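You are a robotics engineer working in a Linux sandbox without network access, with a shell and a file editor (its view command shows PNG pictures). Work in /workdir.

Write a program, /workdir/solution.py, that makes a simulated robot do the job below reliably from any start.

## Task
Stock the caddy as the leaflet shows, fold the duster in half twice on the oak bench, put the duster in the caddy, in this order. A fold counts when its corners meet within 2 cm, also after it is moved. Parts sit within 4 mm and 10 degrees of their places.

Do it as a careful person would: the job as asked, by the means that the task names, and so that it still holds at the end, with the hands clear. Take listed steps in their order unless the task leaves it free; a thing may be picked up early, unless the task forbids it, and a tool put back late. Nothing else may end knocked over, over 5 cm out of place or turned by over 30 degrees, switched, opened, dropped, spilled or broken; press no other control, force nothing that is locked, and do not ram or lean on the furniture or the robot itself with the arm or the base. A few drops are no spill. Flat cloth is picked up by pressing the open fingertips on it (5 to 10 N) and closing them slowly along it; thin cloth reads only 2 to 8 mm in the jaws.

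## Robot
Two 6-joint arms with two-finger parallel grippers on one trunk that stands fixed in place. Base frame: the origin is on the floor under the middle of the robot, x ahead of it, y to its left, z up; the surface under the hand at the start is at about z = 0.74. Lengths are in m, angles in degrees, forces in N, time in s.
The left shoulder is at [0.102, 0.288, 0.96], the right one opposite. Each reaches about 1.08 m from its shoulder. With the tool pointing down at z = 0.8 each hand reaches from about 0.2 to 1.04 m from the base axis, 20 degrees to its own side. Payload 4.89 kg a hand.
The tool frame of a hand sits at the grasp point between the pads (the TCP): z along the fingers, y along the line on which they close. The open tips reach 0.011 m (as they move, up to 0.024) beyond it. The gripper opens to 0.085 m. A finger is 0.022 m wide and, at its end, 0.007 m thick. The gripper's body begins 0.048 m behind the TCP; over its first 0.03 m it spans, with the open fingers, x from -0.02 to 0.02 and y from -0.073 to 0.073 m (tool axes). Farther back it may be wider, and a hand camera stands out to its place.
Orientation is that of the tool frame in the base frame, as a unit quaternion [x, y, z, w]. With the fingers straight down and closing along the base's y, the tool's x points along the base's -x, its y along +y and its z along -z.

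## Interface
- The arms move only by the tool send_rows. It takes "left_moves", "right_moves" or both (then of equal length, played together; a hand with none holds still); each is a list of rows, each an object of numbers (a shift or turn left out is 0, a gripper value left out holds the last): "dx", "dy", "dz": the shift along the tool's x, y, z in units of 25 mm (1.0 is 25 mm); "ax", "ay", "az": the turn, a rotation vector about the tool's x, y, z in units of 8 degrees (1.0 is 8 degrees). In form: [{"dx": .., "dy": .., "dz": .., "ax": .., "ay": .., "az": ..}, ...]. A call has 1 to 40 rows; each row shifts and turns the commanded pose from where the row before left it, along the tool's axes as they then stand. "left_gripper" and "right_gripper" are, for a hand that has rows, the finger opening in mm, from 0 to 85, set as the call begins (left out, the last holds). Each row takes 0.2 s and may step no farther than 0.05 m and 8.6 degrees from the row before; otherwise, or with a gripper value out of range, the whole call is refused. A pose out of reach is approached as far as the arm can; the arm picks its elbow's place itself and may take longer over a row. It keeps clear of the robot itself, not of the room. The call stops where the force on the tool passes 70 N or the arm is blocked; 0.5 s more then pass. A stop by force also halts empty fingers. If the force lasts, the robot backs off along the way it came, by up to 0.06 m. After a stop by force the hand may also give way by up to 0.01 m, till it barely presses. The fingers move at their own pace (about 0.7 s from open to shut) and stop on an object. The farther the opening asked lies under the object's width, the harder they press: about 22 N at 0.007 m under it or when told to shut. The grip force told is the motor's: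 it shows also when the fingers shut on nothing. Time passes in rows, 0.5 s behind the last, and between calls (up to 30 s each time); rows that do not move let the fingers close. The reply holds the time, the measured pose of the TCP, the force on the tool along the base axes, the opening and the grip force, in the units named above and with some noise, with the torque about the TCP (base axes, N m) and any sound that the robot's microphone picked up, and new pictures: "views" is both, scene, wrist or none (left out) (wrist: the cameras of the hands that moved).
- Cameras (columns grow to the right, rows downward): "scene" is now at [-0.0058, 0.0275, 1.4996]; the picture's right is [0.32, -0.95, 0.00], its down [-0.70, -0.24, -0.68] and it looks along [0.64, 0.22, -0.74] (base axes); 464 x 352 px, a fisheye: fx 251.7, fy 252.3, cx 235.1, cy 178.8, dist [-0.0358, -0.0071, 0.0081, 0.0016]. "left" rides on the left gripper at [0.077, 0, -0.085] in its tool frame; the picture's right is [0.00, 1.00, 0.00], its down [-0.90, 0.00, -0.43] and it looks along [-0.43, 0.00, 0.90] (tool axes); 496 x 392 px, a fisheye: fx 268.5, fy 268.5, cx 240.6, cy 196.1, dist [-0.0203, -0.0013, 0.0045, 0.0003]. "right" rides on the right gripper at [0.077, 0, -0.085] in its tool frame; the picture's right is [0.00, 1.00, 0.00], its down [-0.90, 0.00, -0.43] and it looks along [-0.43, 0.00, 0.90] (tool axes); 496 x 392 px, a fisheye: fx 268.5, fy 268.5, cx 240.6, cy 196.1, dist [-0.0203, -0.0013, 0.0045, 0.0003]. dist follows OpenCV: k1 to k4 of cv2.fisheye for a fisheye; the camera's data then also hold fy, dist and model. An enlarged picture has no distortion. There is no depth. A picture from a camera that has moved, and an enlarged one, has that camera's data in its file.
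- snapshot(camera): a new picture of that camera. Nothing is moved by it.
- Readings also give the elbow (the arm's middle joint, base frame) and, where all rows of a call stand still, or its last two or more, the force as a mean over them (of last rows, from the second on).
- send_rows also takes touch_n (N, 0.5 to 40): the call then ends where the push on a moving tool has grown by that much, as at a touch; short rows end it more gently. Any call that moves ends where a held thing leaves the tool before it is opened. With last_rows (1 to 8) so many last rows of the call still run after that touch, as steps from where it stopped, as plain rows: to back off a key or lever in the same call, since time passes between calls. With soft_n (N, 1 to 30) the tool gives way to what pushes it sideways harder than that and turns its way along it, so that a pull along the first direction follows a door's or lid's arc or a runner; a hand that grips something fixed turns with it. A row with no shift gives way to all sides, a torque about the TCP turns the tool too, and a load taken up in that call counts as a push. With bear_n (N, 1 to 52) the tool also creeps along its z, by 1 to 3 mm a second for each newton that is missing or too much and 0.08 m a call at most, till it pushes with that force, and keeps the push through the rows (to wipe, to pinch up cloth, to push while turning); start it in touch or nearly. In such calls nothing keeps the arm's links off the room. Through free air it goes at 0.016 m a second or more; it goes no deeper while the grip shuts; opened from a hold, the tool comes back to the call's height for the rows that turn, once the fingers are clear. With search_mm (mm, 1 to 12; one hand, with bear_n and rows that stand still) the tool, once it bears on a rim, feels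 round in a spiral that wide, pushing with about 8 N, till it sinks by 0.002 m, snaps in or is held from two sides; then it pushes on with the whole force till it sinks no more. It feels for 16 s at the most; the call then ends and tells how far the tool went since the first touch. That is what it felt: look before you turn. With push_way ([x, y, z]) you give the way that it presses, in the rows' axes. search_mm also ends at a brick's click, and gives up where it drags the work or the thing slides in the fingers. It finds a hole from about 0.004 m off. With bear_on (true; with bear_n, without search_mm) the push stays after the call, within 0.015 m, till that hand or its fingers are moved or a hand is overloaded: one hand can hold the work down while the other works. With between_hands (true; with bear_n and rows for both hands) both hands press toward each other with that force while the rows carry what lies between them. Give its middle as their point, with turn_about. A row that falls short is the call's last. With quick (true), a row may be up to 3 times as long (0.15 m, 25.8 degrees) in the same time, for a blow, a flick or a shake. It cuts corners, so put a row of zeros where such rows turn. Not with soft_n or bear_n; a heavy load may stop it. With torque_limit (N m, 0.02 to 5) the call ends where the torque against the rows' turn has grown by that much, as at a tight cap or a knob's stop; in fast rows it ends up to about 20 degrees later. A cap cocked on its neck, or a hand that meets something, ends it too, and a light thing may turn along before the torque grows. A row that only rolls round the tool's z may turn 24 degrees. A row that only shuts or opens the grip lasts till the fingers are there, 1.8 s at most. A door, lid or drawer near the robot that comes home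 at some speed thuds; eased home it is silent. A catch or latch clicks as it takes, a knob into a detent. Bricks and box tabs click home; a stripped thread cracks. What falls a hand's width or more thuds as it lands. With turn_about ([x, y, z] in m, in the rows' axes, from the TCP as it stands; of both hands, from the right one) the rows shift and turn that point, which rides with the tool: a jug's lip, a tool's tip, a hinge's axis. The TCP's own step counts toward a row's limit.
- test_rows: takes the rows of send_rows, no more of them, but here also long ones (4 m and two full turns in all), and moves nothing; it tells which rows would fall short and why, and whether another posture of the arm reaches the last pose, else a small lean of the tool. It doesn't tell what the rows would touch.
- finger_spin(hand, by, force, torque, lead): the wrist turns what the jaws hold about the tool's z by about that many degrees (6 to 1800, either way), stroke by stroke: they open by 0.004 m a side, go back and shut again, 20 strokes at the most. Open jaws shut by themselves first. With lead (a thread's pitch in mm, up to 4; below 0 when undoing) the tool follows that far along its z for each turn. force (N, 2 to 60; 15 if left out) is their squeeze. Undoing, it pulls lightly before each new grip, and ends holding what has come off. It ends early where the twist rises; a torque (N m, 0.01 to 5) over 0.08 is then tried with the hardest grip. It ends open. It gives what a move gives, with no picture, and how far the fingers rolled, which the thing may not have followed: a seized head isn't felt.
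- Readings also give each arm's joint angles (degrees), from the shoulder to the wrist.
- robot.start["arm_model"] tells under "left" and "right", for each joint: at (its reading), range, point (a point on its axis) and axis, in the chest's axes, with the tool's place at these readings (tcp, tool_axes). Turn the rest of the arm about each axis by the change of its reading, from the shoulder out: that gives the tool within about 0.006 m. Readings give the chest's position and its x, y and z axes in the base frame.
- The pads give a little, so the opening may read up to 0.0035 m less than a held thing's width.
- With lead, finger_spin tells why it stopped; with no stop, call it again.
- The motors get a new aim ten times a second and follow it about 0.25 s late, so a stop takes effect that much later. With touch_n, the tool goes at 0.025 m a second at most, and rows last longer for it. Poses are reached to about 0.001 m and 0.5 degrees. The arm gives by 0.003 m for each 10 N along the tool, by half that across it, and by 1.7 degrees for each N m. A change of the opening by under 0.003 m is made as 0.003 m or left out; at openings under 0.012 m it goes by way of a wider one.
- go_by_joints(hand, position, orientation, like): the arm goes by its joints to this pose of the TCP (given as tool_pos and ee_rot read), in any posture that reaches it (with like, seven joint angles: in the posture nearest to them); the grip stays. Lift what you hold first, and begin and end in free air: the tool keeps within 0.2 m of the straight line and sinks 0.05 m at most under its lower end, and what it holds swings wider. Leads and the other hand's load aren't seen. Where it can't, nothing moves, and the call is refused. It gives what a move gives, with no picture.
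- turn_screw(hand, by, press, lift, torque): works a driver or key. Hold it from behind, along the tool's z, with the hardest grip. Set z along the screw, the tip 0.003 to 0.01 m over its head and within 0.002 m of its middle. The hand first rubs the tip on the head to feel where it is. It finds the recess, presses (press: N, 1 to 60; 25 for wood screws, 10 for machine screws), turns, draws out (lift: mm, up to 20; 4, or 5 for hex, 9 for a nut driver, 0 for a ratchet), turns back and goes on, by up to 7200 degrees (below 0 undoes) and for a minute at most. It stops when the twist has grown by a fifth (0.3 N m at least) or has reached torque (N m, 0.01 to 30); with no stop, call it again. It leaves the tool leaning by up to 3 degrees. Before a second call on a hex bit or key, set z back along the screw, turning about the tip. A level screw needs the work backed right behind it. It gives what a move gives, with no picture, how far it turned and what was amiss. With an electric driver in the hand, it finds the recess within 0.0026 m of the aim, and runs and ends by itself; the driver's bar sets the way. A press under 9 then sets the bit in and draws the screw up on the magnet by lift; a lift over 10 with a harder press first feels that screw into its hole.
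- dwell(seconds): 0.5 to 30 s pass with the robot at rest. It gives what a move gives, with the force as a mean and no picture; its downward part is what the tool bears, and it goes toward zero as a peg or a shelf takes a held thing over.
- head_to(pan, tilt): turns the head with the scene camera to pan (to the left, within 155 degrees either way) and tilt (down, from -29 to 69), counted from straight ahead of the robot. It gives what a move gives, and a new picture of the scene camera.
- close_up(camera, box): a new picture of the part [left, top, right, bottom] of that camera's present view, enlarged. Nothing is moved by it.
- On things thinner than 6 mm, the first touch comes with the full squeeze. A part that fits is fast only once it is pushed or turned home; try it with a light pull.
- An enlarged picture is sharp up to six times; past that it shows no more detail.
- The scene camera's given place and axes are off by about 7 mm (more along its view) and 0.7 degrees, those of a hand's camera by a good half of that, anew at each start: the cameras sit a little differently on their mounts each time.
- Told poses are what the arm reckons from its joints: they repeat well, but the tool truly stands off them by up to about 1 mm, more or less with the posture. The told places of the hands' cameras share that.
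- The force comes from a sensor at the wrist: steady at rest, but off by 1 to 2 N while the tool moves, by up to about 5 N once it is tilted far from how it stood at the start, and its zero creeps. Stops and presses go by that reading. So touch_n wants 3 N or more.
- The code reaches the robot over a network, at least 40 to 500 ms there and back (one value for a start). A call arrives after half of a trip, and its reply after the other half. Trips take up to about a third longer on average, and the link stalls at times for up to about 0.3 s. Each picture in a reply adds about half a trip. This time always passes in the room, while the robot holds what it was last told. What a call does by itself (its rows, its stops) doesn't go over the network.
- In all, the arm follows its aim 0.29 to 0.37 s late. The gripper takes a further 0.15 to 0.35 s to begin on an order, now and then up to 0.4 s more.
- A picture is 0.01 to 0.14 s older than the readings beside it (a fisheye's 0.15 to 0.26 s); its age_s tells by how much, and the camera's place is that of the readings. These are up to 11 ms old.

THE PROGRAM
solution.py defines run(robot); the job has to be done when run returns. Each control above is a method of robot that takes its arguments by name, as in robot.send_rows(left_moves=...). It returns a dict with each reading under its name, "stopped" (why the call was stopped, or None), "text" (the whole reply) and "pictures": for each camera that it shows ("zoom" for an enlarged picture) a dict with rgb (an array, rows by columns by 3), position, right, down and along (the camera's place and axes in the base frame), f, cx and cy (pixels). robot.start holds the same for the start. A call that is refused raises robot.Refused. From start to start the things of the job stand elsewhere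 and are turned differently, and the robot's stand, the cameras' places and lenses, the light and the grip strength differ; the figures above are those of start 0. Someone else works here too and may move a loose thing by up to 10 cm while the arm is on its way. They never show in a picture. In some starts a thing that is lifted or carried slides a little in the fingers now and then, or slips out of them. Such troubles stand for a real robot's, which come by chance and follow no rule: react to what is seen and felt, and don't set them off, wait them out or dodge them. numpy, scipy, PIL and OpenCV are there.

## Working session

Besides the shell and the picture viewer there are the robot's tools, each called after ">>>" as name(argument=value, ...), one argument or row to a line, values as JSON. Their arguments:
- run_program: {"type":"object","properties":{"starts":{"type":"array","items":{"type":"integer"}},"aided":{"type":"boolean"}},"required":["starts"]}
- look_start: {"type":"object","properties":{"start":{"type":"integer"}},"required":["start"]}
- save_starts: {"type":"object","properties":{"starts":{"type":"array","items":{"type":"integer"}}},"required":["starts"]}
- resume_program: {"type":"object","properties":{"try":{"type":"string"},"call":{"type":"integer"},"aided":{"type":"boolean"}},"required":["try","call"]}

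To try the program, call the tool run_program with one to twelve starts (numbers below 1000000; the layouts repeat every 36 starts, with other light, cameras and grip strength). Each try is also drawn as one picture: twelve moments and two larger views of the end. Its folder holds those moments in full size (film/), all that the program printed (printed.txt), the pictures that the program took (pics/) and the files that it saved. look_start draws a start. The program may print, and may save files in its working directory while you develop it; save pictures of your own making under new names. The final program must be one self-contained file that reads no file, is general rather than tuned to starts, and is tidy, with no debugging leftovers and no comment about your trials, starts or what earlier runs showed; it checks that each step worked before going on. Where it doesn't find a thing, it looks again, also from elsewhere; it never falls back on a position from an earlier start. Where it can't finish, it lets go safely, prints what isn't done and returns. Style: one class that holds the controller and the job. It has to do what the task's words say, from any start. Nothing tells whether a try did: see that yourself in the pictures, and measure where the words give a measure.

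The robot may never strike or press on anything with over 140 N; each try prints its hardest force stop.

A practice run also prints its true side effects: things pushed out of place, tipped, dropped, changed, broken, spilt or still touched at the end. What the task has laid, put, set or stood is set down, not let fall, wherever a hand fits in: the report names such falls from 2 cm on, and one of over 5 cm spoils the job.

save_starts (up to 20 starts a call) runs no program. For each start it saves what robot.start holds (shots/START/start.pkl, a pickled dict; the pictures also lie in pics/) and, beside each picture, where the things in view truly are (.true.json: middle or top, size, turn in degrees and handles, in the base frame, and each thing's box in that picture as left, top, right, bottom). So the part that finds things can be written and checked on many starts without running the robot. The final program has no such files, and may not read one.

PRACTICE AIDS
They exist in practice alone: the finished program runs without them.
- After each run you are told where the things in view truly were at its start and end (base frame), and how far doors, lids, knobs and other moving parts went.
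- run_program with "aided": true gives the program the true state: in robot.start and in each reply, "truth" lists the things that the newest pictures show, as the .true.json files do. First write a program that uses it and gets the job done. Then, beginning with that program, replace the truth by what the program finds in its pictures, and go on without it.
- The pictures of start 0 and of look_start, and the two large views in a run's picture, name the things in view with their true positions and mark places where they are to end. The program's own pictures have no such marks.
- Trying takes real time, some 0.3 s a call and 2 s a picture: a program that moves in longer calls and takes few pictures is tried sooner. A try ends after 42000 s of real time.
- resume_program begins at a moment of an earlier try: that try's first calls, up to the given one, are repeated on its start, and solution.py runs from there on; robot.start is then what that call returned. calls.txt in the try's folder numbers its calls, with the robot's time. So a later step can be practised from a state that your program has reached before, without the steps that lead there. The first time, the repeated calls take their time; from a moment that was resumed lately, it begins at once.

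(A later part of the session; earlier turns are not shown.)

View /workdir/runs/022_start1/film.png

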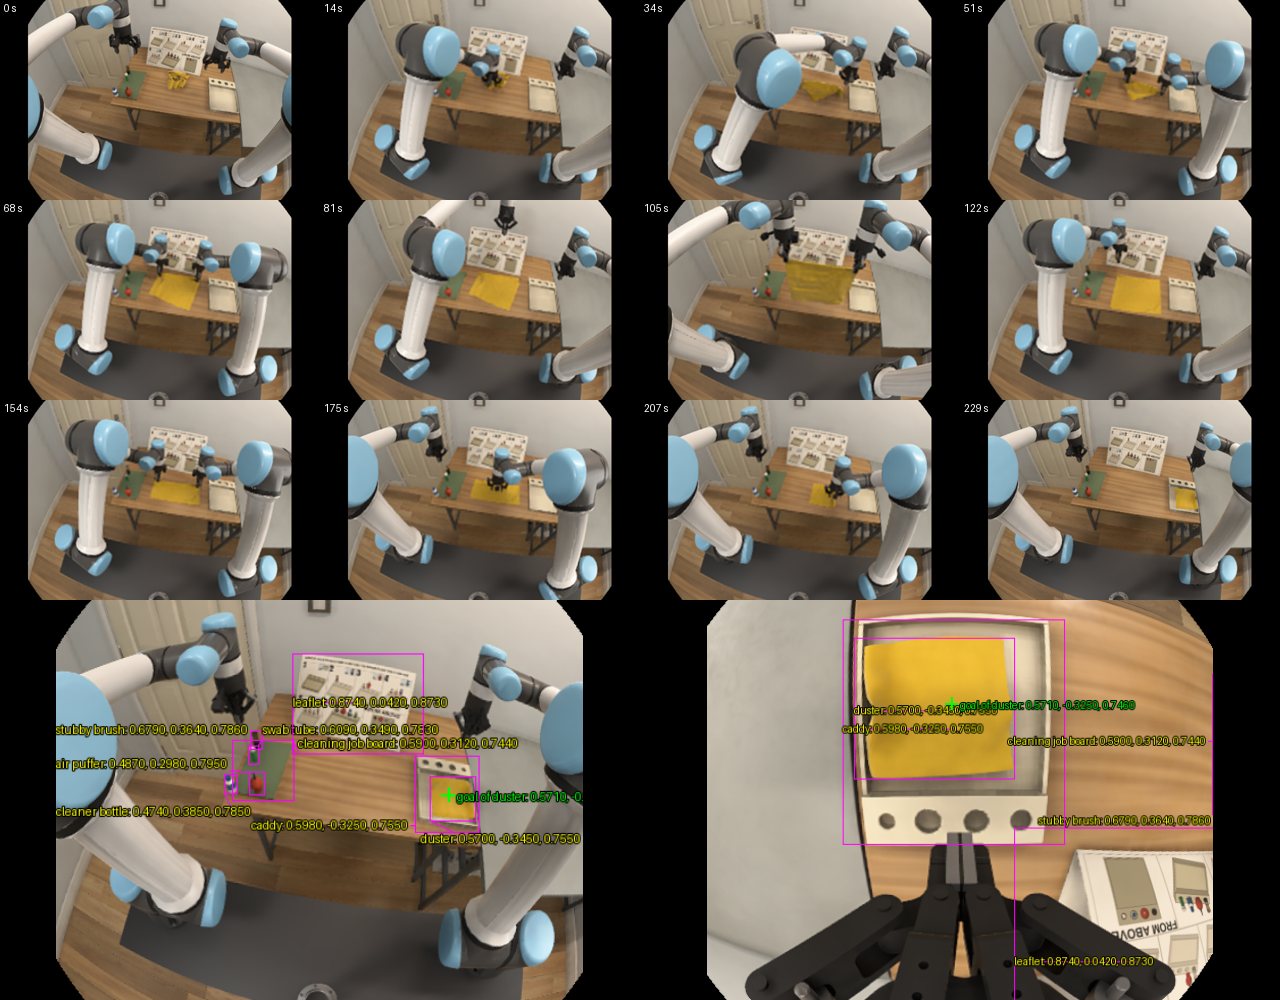

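```bash
cd /workdir && ls src dev && wc -l src/* && ls runs | tail -20
```

```text
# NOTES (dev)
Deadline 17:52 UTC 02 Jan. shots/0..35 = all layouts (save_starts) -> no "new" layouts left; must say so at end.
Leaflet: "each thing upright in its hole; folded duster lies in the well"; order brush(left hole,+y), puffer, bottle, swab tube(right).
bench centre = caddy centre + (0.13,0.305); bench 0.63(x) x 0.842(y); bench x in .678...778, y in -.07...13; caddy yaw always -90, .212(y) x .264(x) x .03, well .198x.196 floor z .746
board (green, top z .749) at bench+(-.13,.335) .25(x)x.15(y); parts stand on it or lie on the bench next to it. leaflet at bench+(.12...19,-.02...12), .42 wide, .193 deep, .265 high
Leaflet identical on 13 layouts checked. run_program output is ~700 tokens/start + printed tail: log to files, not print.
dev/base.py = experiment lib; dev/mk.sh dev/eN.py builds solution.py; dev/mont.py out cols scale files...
Sim speed: ~1x real when cloth untouched, ~4x slower once cloth is touched. Pinch (open 45, touch, bear_n 7, close in steps) works; TCP z ~0.7654 closed, width .0024 on a corner.
Hanging by corner: kite, flaps inward, adjacent corners near axis.
dev:
base.py
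c2.py
c3.py
c4.py
cl.py
col.py
e1.py
e10.py
e11.py
e12.py
e13.py
e14.py
e15.py
e2.py
e3.py
e4.py
e5.py
e6.py
e7.py
e8.py
e9.py
lay.py
lg.sh
mk.sh
mk2.sh
mock.py
mont.py
pol.py
summ.py
summ2.py

src:
a_head.py
c_motion.py
e_cloth.py
y_dbg.py
z1.py
  153 src/a_head.py
  131 src/c_motion.py
  242 src/e_cloth.py
   54 src/y_dbg.py
    7 src/z1.py
  587 total
021_start23
021_start26
021_start3
021_start31
021_start34
021_start4
021_start5
021_start7
022_start0
022_start1
022_start11
022_start19
022_start20
022_start21
022_start23
022_start30
022_start33
022_start4
022_start5
022_start7
```

```bash
cd /workdir && cat src/a_head.py src/c_motion.py
```

```text
"""Stock the caddy, fold the duster twice on the bench and lay it in the caddy's well.

A pose is [x, y, z, yaw, lean_x, lean_y]: the TCP in the base frame (m), the turn of the
downward tool about the vertical, and how far its wrist leans toward +x and +y (degrees).
"""
from types import SimpleNamespace

import cv2
import numpy as np
from scipy.ndimage import gaussian_filter1d, map_coordinates, maximum_filter1d
from scipy.optimize import least_squares
from scipy.spatial.transform import Rotation

HANDS = ("left", "right")
OTHER = {"left": "right", "right": "left"}
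SIDE = {"left": 1, "right": -1}
BASE_AXIS = {"left": np.array([0.06, 0.42]), "right": np.array([0.06, -0.42])}
TOOL_DOWN = Rotation.from_quat([0, 1, 0, 0])
CAMERA_PLACE = np.array([0.077, 0.0, -0.085])
CAMERA_AXES = np.array([[0, 1, 0], [-0.903, 0, -0.4297], [-0.4297, 0, 0.903]]).T

BENCH_Z = 0.74
TIP = 0.0255            # from the TCP to the shut fingertips
TRAVEL_Z = 0.90         # the fingertips clear everything that stands on the bench
DUSTER = 0.315          # side of the duster
EMPTY = 0.0012          # jaws that read less than this hold nothing


class Trouble(Exception):
    """A step that cannot be finished."""


def unit(v):
    return np.asarray(v, float) / (np.linalg.norm(v) + 1e-12)


def heading(v):
    return np.degrees(np.arctan2(v[1], v[0]))


def direction(angle):
    return np.array([np.cos(np.radians(angle)), np.sin(np.radians(angle))])


def wrap(angle, middle=0.0, span=360.0):
    return (angle - middle + span / 2) % span - span / 2 + middle


def at(xy, z):
    return np.array([xy[0], xy[1], z], float)


def pose(place, yaw=0.0, lean=(0.0, 0.0)):
    return np.array([*place, yaw, *lean], float)


def shifted(q, xy=(0.0, 0.0), dz=0.0):
    return q + [xy[0], xy[1], dz, 0, 0, 0]


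def rotation(q):
    lean = Rotation.from_rotvec([-q[5], q[4], 0], degrees=True)
    return lean * Rotation.from_euler("z", q[3], degrees=True) * TOOL_DOWN


def project(view, points):
    """Pixels of base-frame points."""
    p = (np.asarray(points, float) - view.place) @ view.axes
    if view.dist is None:
        return p[..., :2] / p[..., 2:] * view.focus + view.centre
    r = np.hypot(p[..., 0], p[..., 1]) + 1e-12
    t = np.arctan2(r, p[..., 2])
    bent = t * np.polyval([*view.dist[::-1], 1], t * t)
    return p[..., :2] * (bent / r)[..., None] * view.focus + view.centre


def plan_view(view, centre, half, z, grain=0.001):
    """The picture laid onto a level plane, and the xy of each of its pixels."""
    ahead, across = (np.arange(h - grain / 2, -h, -grain) for h in half)
    grid = np.stack(np.broadcast_arrays(centre[0] + ahead[:, None], centre[1] + across, z), -1)
    pixels = project(view, grid).astype(np.float32)
    return cv2.remap(view.rgb, pixels[..., 0], pixels[..., 1], cv2.INTER_LINEAR), grid[..., :2]


def hues(rgb, blur=1.0):
    """Log ratios red/green and green/blue, and the log brightness."""
    level = np.log(cv2.GaussianBlur(rgb.astype(np.float32), (0, 0), blur) + 8)
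    return level[..., 0] - level[..., 1], level[..., 1] - level[..., 2], level.mean(-1)


def is_duster(rgb):
    red, yellow, _ = hues(rgb)
    return (yellow > 0.56) & (red > 0.03) & (red < 0.4)


def largest_outline(mask, grid, step=0.002):
    """Counter-clockwise outline of the largest patch, evenly spaced, and its area."""
    mask = cv2.morphologyEx(mask.astype(np.uint8), cv2.MORPH_CLOSE, np.ones((3, 3)))
    patches = cv2.findContours(mask, cv2.RETR_EXTERNAL, cv2.CHAIN_APPROX_NONE)[0]
    patch = max(patches, key=cv2.contourArea, default=())
    if len(patch) < 20:
        return None, 0.0
    ring = grid[patch[:, 0, 1], patch[:, 0, 0]]
    area = np.sum(ring[:, 0] * np.roll(ring[:, 1], -1) - ring[:, 1] * np.roll(ring[:, 0], -1)) / 2
    ring = np.vstack([ring, ring[:1]])[::1 if area > 0 else -1]
    along = np.r_[0, np.cumsum(np.hypot(*np.diff(ring, axis=0).T))]
    stops = np.arange(0, along[-1], step)
    return np.c_[np.interp(stops, along, ring[:, 0]), np.interp(stops, along, ring[:, 1])], abs(area)


def fit_quad(outline):
    """Four straight edges through an outline; corners near-left, near-right, far-right, far-left."""
    turn = wrap(cv2.minAreaRect(np.float32(outline * 1000))[2], 0, 90)
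    lines = []
    for normal in (direction(turn + a) for a in (180, 270, 0, 90)):
        tangent = np.array([-normal[1], normal[0]])
        u, v = outline @ tangent, outline @ normal
        edge = (np.abs(u - (u.max() + u.min()) / 2) < 0.38 * np.ptp(u)) & (v > (v.max() + v.min()) / 2)
        slope, offset = np.polyfit(u[edge], v[edge], 1)
        lines.append(np.r_[normal - slope * tangent, offset] / np.hypot(1, slope))
    lines = np.array(lines)
    corners = np.array([np.linalg.solve(lines[[i - 1, i], :2], lines[[i - 1, i], 2]) for i in range(4)])
    return SimpleNamespace(
        corners=corners,
        edges=np.hypot(*(np.roll(corners, -1, 0) - corners).T),
        stray=np.abs((outline @ lines[:, :2].T - lines[:, 2]).max(1)).max(),
        gaps=np.array([np.hypot(*(outline - c).T).min() for c in corners]))


def outline_tips(outline):
    """Convex bends of an outline, each rated by how much it looks like a corner of the cloth."""
    ring = gaussian_filter1d(outline, 1, axis=0, mode="wrap")
    back, ahead = np.roll(ring, 12, 0) - ring, np.roll(ring, -12, 0) - ring
    bend = (heading(back.T) - heading(ahead.T)) % 360
    tips = []
    for i in np.nonzero((-bend == maximum_filter1d(-bend, 21, mode="wrap")) & (bend < 160))[0]:
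        arms, waviness = [], 0.0
        for way in (-1, 1):
            arm = ring[(i + way * np.arange(3, 26)) % len(ring)]
            _, spread, axes = np.linalg.svd(arm - arm.mean(0))
            arms.append(axes[0] * np.sign(axes[0] @ (arm[-1] - arm[0])))
            waviness += spread[1] / np.sqrt(len(arm))
        angle = np.degrees(np.arccos(np.clip(arms[0] @ arms[1], -1, 1)))
        inward = unit(ring[(i + np.arange(-15, 16)) % len(ring)].mean(0) - ring[i])
        merit = -max(0, angle - 100) / 25 - max(0, 80 - angle) / 80 - min(waviness, 0.006) / 0.004
        tips.append(SimpleNamespace(index=i, place=ring[i], inward=inward, bend=bend[i], merit=merit))
    return tips


def outside(polygon, point):
    """Distance of a point from a polygon, negative inside."""
    return -cv2.pointPolygonTest(np.float32(polygon * 1000), tuple(map(float, point * 1000)), True) / 1000


class Job:
    """The controller of the two arms and their cameras, and the job that it does."""

    def __init__(self, robot):
        self.robot = robot
        self.state = robot.start
        self.lens = {hand: robot.start["pictures"][hand] for hand in HANDS}
        self.mount = {hand: np.zeros(6) for hand in HANDS}
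        self.dice = np.random.default_rng(0)
        self.work = None
        self.caddy = None
        self.obstacles = []

    # ---------------------------------------------------------------- moving

    def call(self, control, **arguments):
        reply = getattr(self.robot, control)(**arguments)
        if "left_tool_pos" in reply:
            self.state = reply
        return reply

    def place(self, hand):
        return np.array(self.state[hand + "_tool_pos"], float)

    def turn(self, hand):
        return Rotation.from_quat(self.state[hand + "_ee_rot"])

    def opening(self, hand):
        return self.state[hand + "_grip_width"]

    def pose(self, hand):
        """The hand's pose, with the yaw counted as far as the wrist has really turned."""
        up = self.turn(hand).apply([0, 0, -1])
        lean = unit(up[:2]) * np.degrees(np.arccos(np.clip(up[2], -1, 1)))
        upright = Rotation.from_rotvec([lean[1], -lean[0], 0], degrees=True) * self.turn(hand)
        joints = self.state[hand + "_joint angles"]
        yaw = wrap(heading(upright.apply([-1, 0, 0])), (joints[6] - joints[0]) * SIDE[hand])
        return pose(self.place(hand), yaw, lean)

    def raised(self, hand, z=TRAVEL_Z):
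        return shifted(self.pose(hand), dz=max(0.0, z - self.place(hand)[2]))

    def easy_yaw(self, hand, place, yaw, span=180.0):
        """Of the equivalent yaws, the one nearest the middle of the wrist's range."""
        return wrap(yaw, heading(place[:2] - BASE_AXIS[hand]) + 12 * SIDE[hand], span)

    def rows(self, legs, step, swing):
        """Rows that lead through legs, a list of {hand: pose}."""
        aim = {hand: self.pose(hand) for hand in legs[0]}
        rows = {hand: [] for hand in aim}
        for leg in legs:
            ways = {hand: leg[hand] - aim[hand] for hand in aim}
            count = max(max(np.linalg.norm(way[:3]) / step, (abs(way[3]) + np.hypot(*way[4:])) / swing)
                        for way in ways.values())
            count = max(1, int(np.ceil(count - 1e-6)))
            for hand, way in ways.items():
                for _ in range(count):
                    back = rotation(aim[hand]).inv()
                    aim[hand] = aim[hand] + way / count
                    shift = back.apply(way[:3] / count) / 0.025
                    twist = (back * rotation(aim[hand])).as_rotvec(degrees=True) / 8
                    rows[hand].append(dict(zip(("dx", "dy", "dz", "ax", "ay", "az"), map(float, [*shift, *twist]))))
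        return rows

    def follow(self, legs, step=0.045, grip=None, rest=0, **options):
        """Move the hands through legs; tells whether they got there."""
        rows = {hand: part + [{"dx": 0.0}] * rest for hand, part in self.rows(legs, step, 8.4).items()}
        for first in range(0, len(rows[next(iter(rows))]), 40):
            moves = {hand + "_moves": part[first:first + 40] for hand, part in rows.items()}
            if grip is not None:
                moves.update({hand + "_gripper": float(grip) for hand in rows})
            if self.call("send_rows", **moves, **options)["stopped"]:
                return False
        return all(np.linalg.norm(self.place(hand) - q[:3]) < 0.006 for hand, q in legs[-1].items())

    def move(self, hand, *poses, **options):
        return self.follow([{hand: q} for q in poses], **options)

    def wait(self, hands, rows=2, **options):
        return self.follow([{hand: self.pose(hand) for hand in hands}], rest=rows - 1, **options)

    def reachable(self, legs):
        rows = self.rows(legs, 0.2, 45)
        try:
            reply = self.call("test_rows", **{hand + "_moves": part for hand, part in rows.items()})
        except self.robot.Refused:
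            return False
        return "hand would fall short" not in reply["text"]

    def park(self, *hands, grip=None):
        """Take hands up and out to their own sides."""
        goal = {hand: pose(self.work + [-0.04, 0.33 * SIDE[hand], 0.27]) for hand in hands}
        goal = {hand: q for hand, q in goal.items() if np.abs(self.pose(hand) - q)[:3].max() > 0.02}
        if goal:
            self.follow([{hand: self.raised(hand) for hand in goal}, goal], grip=grip)

    # ---------------------------------------------------------------- seeing

    def view(self, camera, picture):
        """A picture with its camera, put right by what is known of the camera's mount."""
        axes = Rotation.from_matrix(np.c_[picture["right"], picture["down"], picture["along"]])
        error = self.mount.get(camera, np.zeros(6))
        return SimpleNamespace(
            rgb=picture["rgb"], dist=picture.get("dist"),
            place=picture["position"] + axes.apply(error[:3]),
            axes=(axes * Rotation.from_rotvec(error[3:])).as_matrix(),
            focus=np.array([picture["f"], picture.get("fy", picture["f"])]),
            centre=np.array([picture["cx"], picture["cy"]]))

    def enlarge(self, hand, points):
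        """An enlarged picture from a hand's camera that takes in the given points."""
        turn = self.turn(hand)
        right, down, along = (turn.as_matrix() @ CAMERA_AXES).T
        whole = self.view(hand, dict(self.lens[hand], position=self.place(hand) + turn.apply(CAMERA_PLACE),
                                     right=right, down=down, along=along))
        pixels = project(whole, points)
        size = np.array(whole.rgb.shape[1::-1])
        low = np.clip(pixels.min(0), 0, size - 40)
        high = np.clip(pixels.max(0), low + 40, size)
        reply = self.call("close_up", camera=hand, box=[int(v) for v in (*low, *high)])
        return self.view(hand, reply["pictures"]["zoom"])

    def look_down(self, hand, centre, half, height):
        """Bring the hand's camera over a patch of the bench and take an enlarged picture of it."""
        self.move(hand, self.raised(hand), pose(at(centre, BENCH_Z + height) + [0.08, 0, 0], 0, (8.5, 0)), rest=1)
        rim = [at(centre, BENCH_Z) + [i * half[0], j * half[1], 0] for i in (-1, 0, 1) for j in (-1, 0, 1)]
        return self.enlarge(hand, rim)

    def nearer_hand(self, place):
        return min(HANDS, key=lambda hand: np.linalg.norm(place[:2] - BASE_AXIS[hand]))
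```

```bash
cd /workdir && cat src/e_cloth.py src/y_dbg.py src/z1.py dev/mk2.sh
```

```text
    # ---------------------------------------------------------------- handling the duster

    def survey(self, centre=None, half=(0.23, 0.28), height=0.385, z=BENCH_Z + 0.001):
        """The duster's outline and area, seen from above."""
        centre = self.work[:2] + [0.03, 0] if centre is None else centre
        hand = self.nearer_hand(centre)
        self.park(OTHER[hand])
        view = self.look_down(hand, centre, half, height)
        picture, grid = plan_view(view, centre, half, z)
        return largest_outline(is_duster(picture), grid)

    def room_to_pinch(self, spot, yaw):
        fingers = [spot + direction(yaw + 90) * reach for reach in (-0.03, 0, 0.03)]
        clear = all(outside(thing, finger) > 0.018 for thing in self.obstacles for finger in fingers)
        return clear and all(-0.175 < finger[0] - self.work[0] < 0.165 for finger in fingers)

    def approach(self, grips, height):
        """Legs that bring the hands down over grips, {hand: (spot, yaw)}."""
        legs = [{hand: self.raised(hand) for hand in grips}]
        if len(grips) == 2:
            middle = (grips["left"][0] + grips["right"][0]) / 2
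            legs.append({hand: pose(at(spot + 0.3 * (spot - middle) + [0, 0.04 * SIDE[hand]], TRAVEL_Z + 0.04), yaw)
                         for hand, (spot, yaw) in grips.items()})
        return legs + [{hand: pose(at(spot, z), yaw) for hand, (spot, yaw) in grips.items()}
                       for z in (BENCH_Z + 0.11, height)]

    def pinch(self, grips, opening=50, force=7, come=True):
        """Press the open fingertips on the cloth and close them along it; gives the hands that hold."""
        touch = BENCH_Z + TIP - np.interp(opening, [45, 65], [0.001, 0.005])
        if not self.follow(self.approach(grips, touch + 0.012)[0 if come else -1:], grip=opening):
            return []
        self.follow(self.approach(grips, touch)[-1:], step=0.004, bear_n=force, rest=1)
        if max(self.place(hand)[2] for hand in grips) > touch + 0.014:
            return []
        for width in (25, 0) if opening <= 50 else (50, 35, 20, 0):
            self.wait(grips, 3, grip=width, bear_n=force)
        self.follow([{hand: shifted(self.pose(hand), dz=0.012) for hand in grips}], rest=1)
        return [hand for hand in grips if EMPTY < self.opening(hand) < 0.02]

    def grab(self, grips, inward):
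        """Pinch, and try again a little farther in with a hand that got nothing."""
        held = self.pinch(grips)
        for bite in (0.008, 0.016):
            again = {hand: (spot + inward[hand] * bite, yaw) for hand, (spot, yaw) in grips.items()
                     if hand not in held and np.linalg.norm(self.place(hand)[:2] - spot) < 0.02}
            if again:
                held += self.pinch(again, 65, come=False)
        loose = [hand for hand in grips if hand not in held]
        if loose:
            self.let_go(loose, np.zeros(2), 50)
        return held

    def let_go(self, hands, away, opening=28):
        """Open, draw the fingers off the cloth and make sure that none of it came along."""
        for _ in range(3):
            self.wait(hands, grip=opening)
            low = {hand: self.pose(hand) for hand in hands}
            self.follow([{hand: shifted(q, away * reach, rise) for hand, q in low.items()}
                         for reach, rise in ((0.012, 0.006), (0.015, 0.04), (0.015, 0.1))], step=0.03)
            self.wait(hands, 3, grip=0)
            hands = [hand for hand in hands if self.opening(hand) > EMPTY]
            if not hands:
                return
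            self.follow([{hand: shifted(low[hand], dz=0.02) for hand in hands}])
            opening = 70

    def abreast(self, x, z, span, yaws, y=0.0, slew=0.0):
        """Both hands side by side, about a point that is counted from the middle of the work place."""
        half = at(direction(90 + slew) * span / 2, 0)
        return {hand: pose(self.work + [x, y, z] + SIDE[hand] * half, yaws[hand] + slew) for hand in HANDS}

    def lifting(self, poses, x, height):
        """Legs that lift two grips and swing them side by side; also their span and their yaws there."""
        line = (poses["left"] - poses["right"])[:2]
        middle = (poses["left"] + poses["right"])[:2] / 2 - self.work[:2]
        span, slew = np.linalg.norm(line), wrap(heading(line) - 90)
        yaws = {hand: poses[hand][3] - slew for hand in HANDS}
        legs = [self.abreast(middle[0] * (1 - t) + x * t, z, span, yaws, middle[1] * (1 - t), slew * (1 - t))
                for t, z in ((0, 0.12), (1 / 3, 0.2), (2 / 3, max(0.2, height - 0.06)), (1, height))]
        return legs, span, yaws

    def pair_grips(self, left, right):
        """Grips at two spots, with the jaws closing across the line between them."""
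        line = heading(right - left)
        swing = wrap(-90 - line) / 2
        return {hand: (spot, self.easy_yaw(hand, spot, line + swing) - swing)
                for hand, spot in zip(HANDS, (left, right))}

    def trail_out(self, hand):
        """Let the duster hang from one hand and lay it out long across the bench."""
        self.park(OTHER[hand])
        yaw, side = self.pose(hand)[3], SIDE[hand]
        way = [(-0.07, 0.17, 0.47), (-0.07, 0.17, 0.41), (-0.06, 0.1, 0.36), (-0.03, -0.03, 0.2), (0, -0.155, 0.034)]
        self.move(hand, shifted(self.pose(hand), dz=0.15),
                  *[pose(self.work + [x, y * side, z], yaw) for x, y, z in way])
        self.let_go([hand], np.array([0, -side]))

    def draw_over_edge(self, span, yaws, low, end):
        """Lower the hanging cloth in front of the bench and draw it over the edge, which smooths it."""
        high = self.place("left")[2] - BENCH_Z
        self.follow([self.abreast(-0.2, z, span, yaws) for z in (high, low)], step=0.035)
        way = [(-0.15, 0.055 + (low - 0.09) / 2), (-0.09, 0.045), (end, 0.031)]
        self.follow([self.abreast(x, z, span, yaws) for x, z in way], step=0.025)

    def hang_and_lay(self):
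        """Let the duster hang from both hands, pull its upper edge taut and lay it down."""
        legs, span, yaws = self.lifting({hand: self.pose(hand) for hand in HANDS}, -0.135, 0.37)
        self.follow(legs, rest=1)
        if span < 0.32 and not self.follow([self.abreast(-0.135, 0.37, 0.33, yaws)], step=0.004, touch_n=3.5):
            span = np.linalg.norm(self.place("left") - self.place("right")) - 0.008
        else:
            span = max(span, 0.33)
        self.follow([self.abreast(-0.135, 0.37, span, yaws)], step=0.01)
        self.draw_over_edge(span, yaws, 0.14, 0.125)
        self.let_go(HANDS, np.array([1, 0]))

    def ranked_pairs(self, outline, area, boldness):
        """Pairs of tips to hang the duster by, the most promising first."""
        tips, ranked = outline_tips(outline), []
        for i, one in enumerate(tips):
            for other in tips[:i]:
                line = one.place - other.place
                length = np.linalg.norm(line)
                if not 0.22 < length < 0.42:
                    continue
                off = np.abs((outline - one.place) @ [-line[1], line[0]]) / length
                bulge = min(off[other.index:one.index].max(), np.r_[off[:other.index], off[one.index:]].max())
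                score = one.merit + other.merit
                if area < 0.042:
                    score = score / 2 + length / 0.03
                else:
                    score -= max(0, (0.305 if area > 0.07 else 0.28) - length) / 0.015
                    score -= max(0, length - 0.335) / 0.02 + min(bulge, 0.04) / 0.04
                    score -= 3 * (one.place[0] + other.place[0])
                ranked.append((score + boldness * self.dice.normal(), one, other))
        return [pair for _, *pair in sorted(ranked, key=lambda entry: -entry[0])]

    def take_two(self, outline, area, boldness):
        """Pinch the best pair of tips that the hands can get at; None if there is none."""
        for pair in self.ranked_pairs(outline, area, boldness)[:8]:
            pair.sort(key=lambda tip: -tip.place[1])
            for left, right in (pair, pair[::-1]):
                if left.place[1] - right.place[1] < -0.06:
                    continue
                for bite in (0.027, 0.04):
                    grips = self.pair_grips(*(tip.place + tip.inward * bite for tip in (left, right)))
                    if all(self.room_to_pinch(*grip) for grip in grips.values()):
                        legs = self.approach(grips, BENCH_Z + TIP)
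                        if self.reachable(legs + self.lifting(legs[-1], -0.135, 0.37)[0]):
                            return self.grab(grips, {"left": left.inward, "right": right.inward})
                        break
        return None

    def take_one(self, outline, boldness):
        """Pinch the sharpest tip that a hand can get at."""
        tips = outline_tips(outline)
        tips.sort(key=lambda tip: tip.bend / 40 - np.linalg.norm(tip.place - outline.mean(0)) / 0.03
                  + tip.place[0] / 0.06 + boldness * self.dice.normal())
        first = self.nearer_hand(self.work)
        for bite in (0.027, 0.05):
            for tip in tips:
                spot = tip.place + tip.inward * bite
                for hand in (first, OTHER[first]):
                    grips = {hand: (spot, self.easy_yaw(hand, spot, heading(tip.inward)))}
                    if self.room_to_pinch(*grips[hand]):
                        self.park(OTHER[hand])
                        if self.reachable(self.approach(grips, BENCH_Z + TIP)):
                            return self.grab(grips, {hand: tip.inward})
        return []

    def spread_out(self, afresh):
        """Hang the duster up and lay it down until it lies open; gives its edges."""
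        for attempt in range(9):
            outline, area = self.survey()
            if outline is None:
                raise Trouble("the duster is not to be seen")
            if area > 0.075:
                sheet = fit_quad(outline)
                if sheet.edges[0] > DUSTER - 0.008 and sheet.edges[2] > DUSTER - 0.017 and sheet.stray < 0.02:
                    return sheet
            boldness = 0.15 * max(0, attempt - 4)
            held = None if attempt % 8 == 0 and afresh else self.take_two(outline, area, boldness)
            if held is None:
                held = self.take_one(outline, boldness)
            if len(held) == 2:
                self.hang_and_lay()
            elif held:
                self.trail_out(held[0])
        raise Trouble("the duster would not lie open")

    def first_fold(self, sheet):
        """Pinch the middles of the side hems, let the halves hang together and lay them down."""
        near_left, near_right, far_right, far_left = sheet.corners
        left = near_left + unit(far_left - near_left) * DUSTER / 2
        right = near_right + unit(far_right - near_right) * DUSTER / 2
        inset = unit(right - left) * 0.02
        if len(self.grab(self.pair_grips(left + inset, right - inset), dict.fromkeys(HANDS, np.zeros(2)))) < 2:
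            self.let_go(HANDS, np.zeros(2), 50)
            return None
        poses = {hand: self.pose(hand) for hand in HANDS}
        legs, span, yaws = self.lifting(poses, -0.1, 0.21)
        self.follow([{hand: shifted(q, dz=0.17) for hand, q in poses.items()}, legs[-1]], step=0.025, rest=2)
        self.draw_over_edge(span, yaws, 0.09, 0.06)
        self.let_go(HANDS, np.array([1, 0]), 20)
        return fit_quad(self.survey(self.work[:2] + [-0.01, 0], (0.16, 0.21), 0.3, BENCH_Z + 0.003)[0])

    def second_fold(self, strip):
        """Pinch the middle of the strip, let its halves hang together and lay them down toward the caddy."""
        hand = "right"
        near_left, near_right, far_right, far_left = strip.corners
        self.park(OTHER[hand])
        yaw = heading(near_left + far_left - near_right - far_right) - 90
        if not self.pinch({hand: (strip.corners.mean(0), yaw)}, force=9):
            self.let_go([hand], np.zeros(2), 50)
            return None
        self.move(hand, shifted(self.pose(hand), dz=0.16), pose(self.work + [-0.03, 0.1, 0.19]), step=0.025, rest=2)
        way = [(0.09, 0.16), (0.02, 0.125), (-0.11, 0.031)]
        self.move(hand, *[pose(self.work + [-0.03, y, z]) for y, z in way], step=0.02)
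        self.let_go([hand], np.array([0, -1]), 24)
        return fit_quad(self.survey(self.work[:2] + [-0.03, -0.04], (0.13, 0.15), 0.22, BENCH_Z + 0.006)[0])

    def stow(self, packet):
        """Turn the packet's folded edge up between the pads and draw it over the rim into the well."""
        hand = "right"
        _, near, far, _ = packet.corners
        yaw = heading(far - near)
        inward = direction(yaw + 90)
        grips = {hand: ((near + far) / 2 + inward * 0.008, yaw)}
        self.park(OTHER[hand])
        self.follow(self.approach(grips, BENCH_Z + TIP + 0.016), grip=42)
        self.follow(self.approach(grips, BENCH_Z + TIP)[-1:], step=0.004, bear_n=3, rest=1)
        for width in (32, 22, 12, 0):
            self.move(hand, shifted(self.pose(hand), inward * 0.005), step=0.0026, bear_n=3, grip=width,
                      rest=0 if width else 2)
        held = self.pose(hand)
        self.move(hand, shifted(held, inward * 0.01, 0.05), shifted(held, inward * 0.05, 0.17), step=0.02, rest=2)
        well, yaw = self.caddy.well, self.caddy.yaw
        way = [(0.16, 0.196), (0.09, 0.156), (0.02, 0.116), (-0.066, 0.066), (-0.066, 0.042)]
        self.move(hand, *[pose(at(well + direction(yaw + 90) * y, BENCH_Z + z), yaw) for y, z in way], step=0.02)
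        self.let_go([hand], direction(yaw - 90) * 0.3, 26)
        return self.survey(well, (0.13, 0.15), 0.22, BENCH_Z + 0.012)

import pickle, time, builtins, traceback
from PIL import Image
np.set_printoptions(precision=4,suppress=True,linewidth=200)
_log=open('log.txt','w')
def print(*a,**k): builtins.print(*a,file=_log,flush=True)
def box(c,size,yaw):
    return np.array([np.array(c[:2])+direction(yaw)*size[0]/2*i+direction(yaw+90)*size[1]/2*j for i,j in((1,1),(1,-1),(-1,-1),(-1,1))])
class Dbg(Job):
    n=0; k=0; truth=None; tag='it'; t0=time.time()
    def call(s,control,**a):
        r=Job.call(s,control,**a); s.n+=1
        if r.get('truth') is not None: s.truth=r['truth']
        if r.get('stopped') and 'as much as was asked' not in r['stopped']: print('STOP c',s.n,r['stopped'][:110])
        if control=='test_rows': print('TEST',r['text'][:130].replace('\n',' '))
        return r
    def T(s,name,top=False):
        for t in (s.truth or []):
            if t['name']==name and ('top' in t)==top: return t
    def corners(s):
        t=s.T('duster'); return None if t is None else np.array(t['own_corners'])
    def follow(s,legs,**k):
        ok=Job.follow(s,legs,**k)
        if not ok and not k.get('touch_n') and not k.get('bear_n'): print('SHORT c',s.n,{h:np.round(s.place(h)-q[:3],3).tolist() for h,q in legs[-1].items()})
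        return ok
    def look_down(s,*a):
        s.v=Job.look_down(s,*a); return s.v
    def survey(s,centre=None,half=(0.23,0.28),height=0.385,z=BENCH_Z+0.001):
        o,a=Job.survey(s,centre,half,height,z); s.k+=1; C=s.corners()
        s.c=s.work[:2]+[0.03,0] if centre is None else centre; s.half=half; s.img=plan_view(s.v,s.c,half,z)[0]
        pickle.dump(dict(view=s.v,C=C,c=s.c,half=half,z=z,tag=s.tag,work=s.work),open(f'v{s.k:02d}_{s.tag}.pkl','wb')); s.name=f'o{s.k:02d}_{s.tag}.png'
        Image.fromarray(s.img).save(s.name)
        for p in (C if C is not None else []): s.mark(p,(255,0,0),5)
        msg=f"SURVEY {s.k} {s.tag} area {a:.4f} t {s.state['time_s']:.0f} real {time.time()-s.t0:.0f} c {s.n}"
        if o is not None and (a>0.07 or s.tag!='it'):
            q=fit_quad(o); msg+=f" edges {np.round(q.edges*1000).astype(int)} stray {q.stray*1000:.0f} gaps {np.round(q.gaps*1000).astype(int)}"
            if C is not None:
                D=np.linalg.norm(C[:,None]-C,axis=2); msg+=f" D {np.round(np.sort(D[np.triu_indices(4,1)])*1000).astype(int)} z {np.round((C[:,2]-0.74)*1000).astype(int)}"
        print(msg); return o,a
    def mark(s,p,col,r):
        cv2.circle(s.img,(int((s.half[1]-p[1]+s.c[1])*1000),int((s.half[0]-p[0]+s.c[0])*1000)),r,col,1); Image.fromarray(s.img).save(s.name)
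    def pinch(s,grips,*a,**k):
        for h in grips: s.mark(grips[h][0],(0,0,255),8)
        r=Job.pinch(s,grips,*a,**k); print('PINCH c',s.n,{h:(s.opening(h),int(grips[h][1])) for h in grips},r); return r
    def draw_over_edge(s,span,*a):
        print('SPAN',round(span,3)); Job.draw_over_edge(s,span,*a)
    def first_fold(s,*a): s.tag='fold1'; return Job.first_fold(s,*a)
    def second_fold(s,*a): s.tag='fold2'; return Job.second_fold(s,*a)
    def stow(s,*a): s.tag='well'; return Job.stow(s,*a)
    def spread_out(s,*a): s.tag='it'; return Job.spread_out(s,*a)
    def from_truth(s):
        s.truth=s.robot.start['truth']; c=s.T('caddy'); b=s.T('cleaning job board'); c0=np.array(c['centre'])
        s.work=at(c0[:2]+[-0.02,0.325],BENCH_Z); s.caddy=SimpleNamespace(well=c0[:2]+[-0.027,0],yaw=0.)
        s.obstacles=[box(c0,(0.264,0.212),0),box(b['centre'],(0.25,0.15),b['yaw']+90)]
def run(robot):
    s=Dbg(robot); s.from_truth(); s.wait(HANDS,1,grip=0)
    try:
        x=s.first_fold(s.spread_out(True))
        if x: x=s.second_fold(x)
        if x: s.stow(x)
    except Trouble as e: print('TROUBLE',e)
#!/bin/bash
cd /workdir/src; cat a_head.py $(ls b_*.py 2>/dev/null) c_motion.py $(ls d_*.py 2>/dev/null) e_cloth.py $(ls f_*.py 2>/dev/null) "$@" > ../solution.py; python3 -m py_compile ../solution.py
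```

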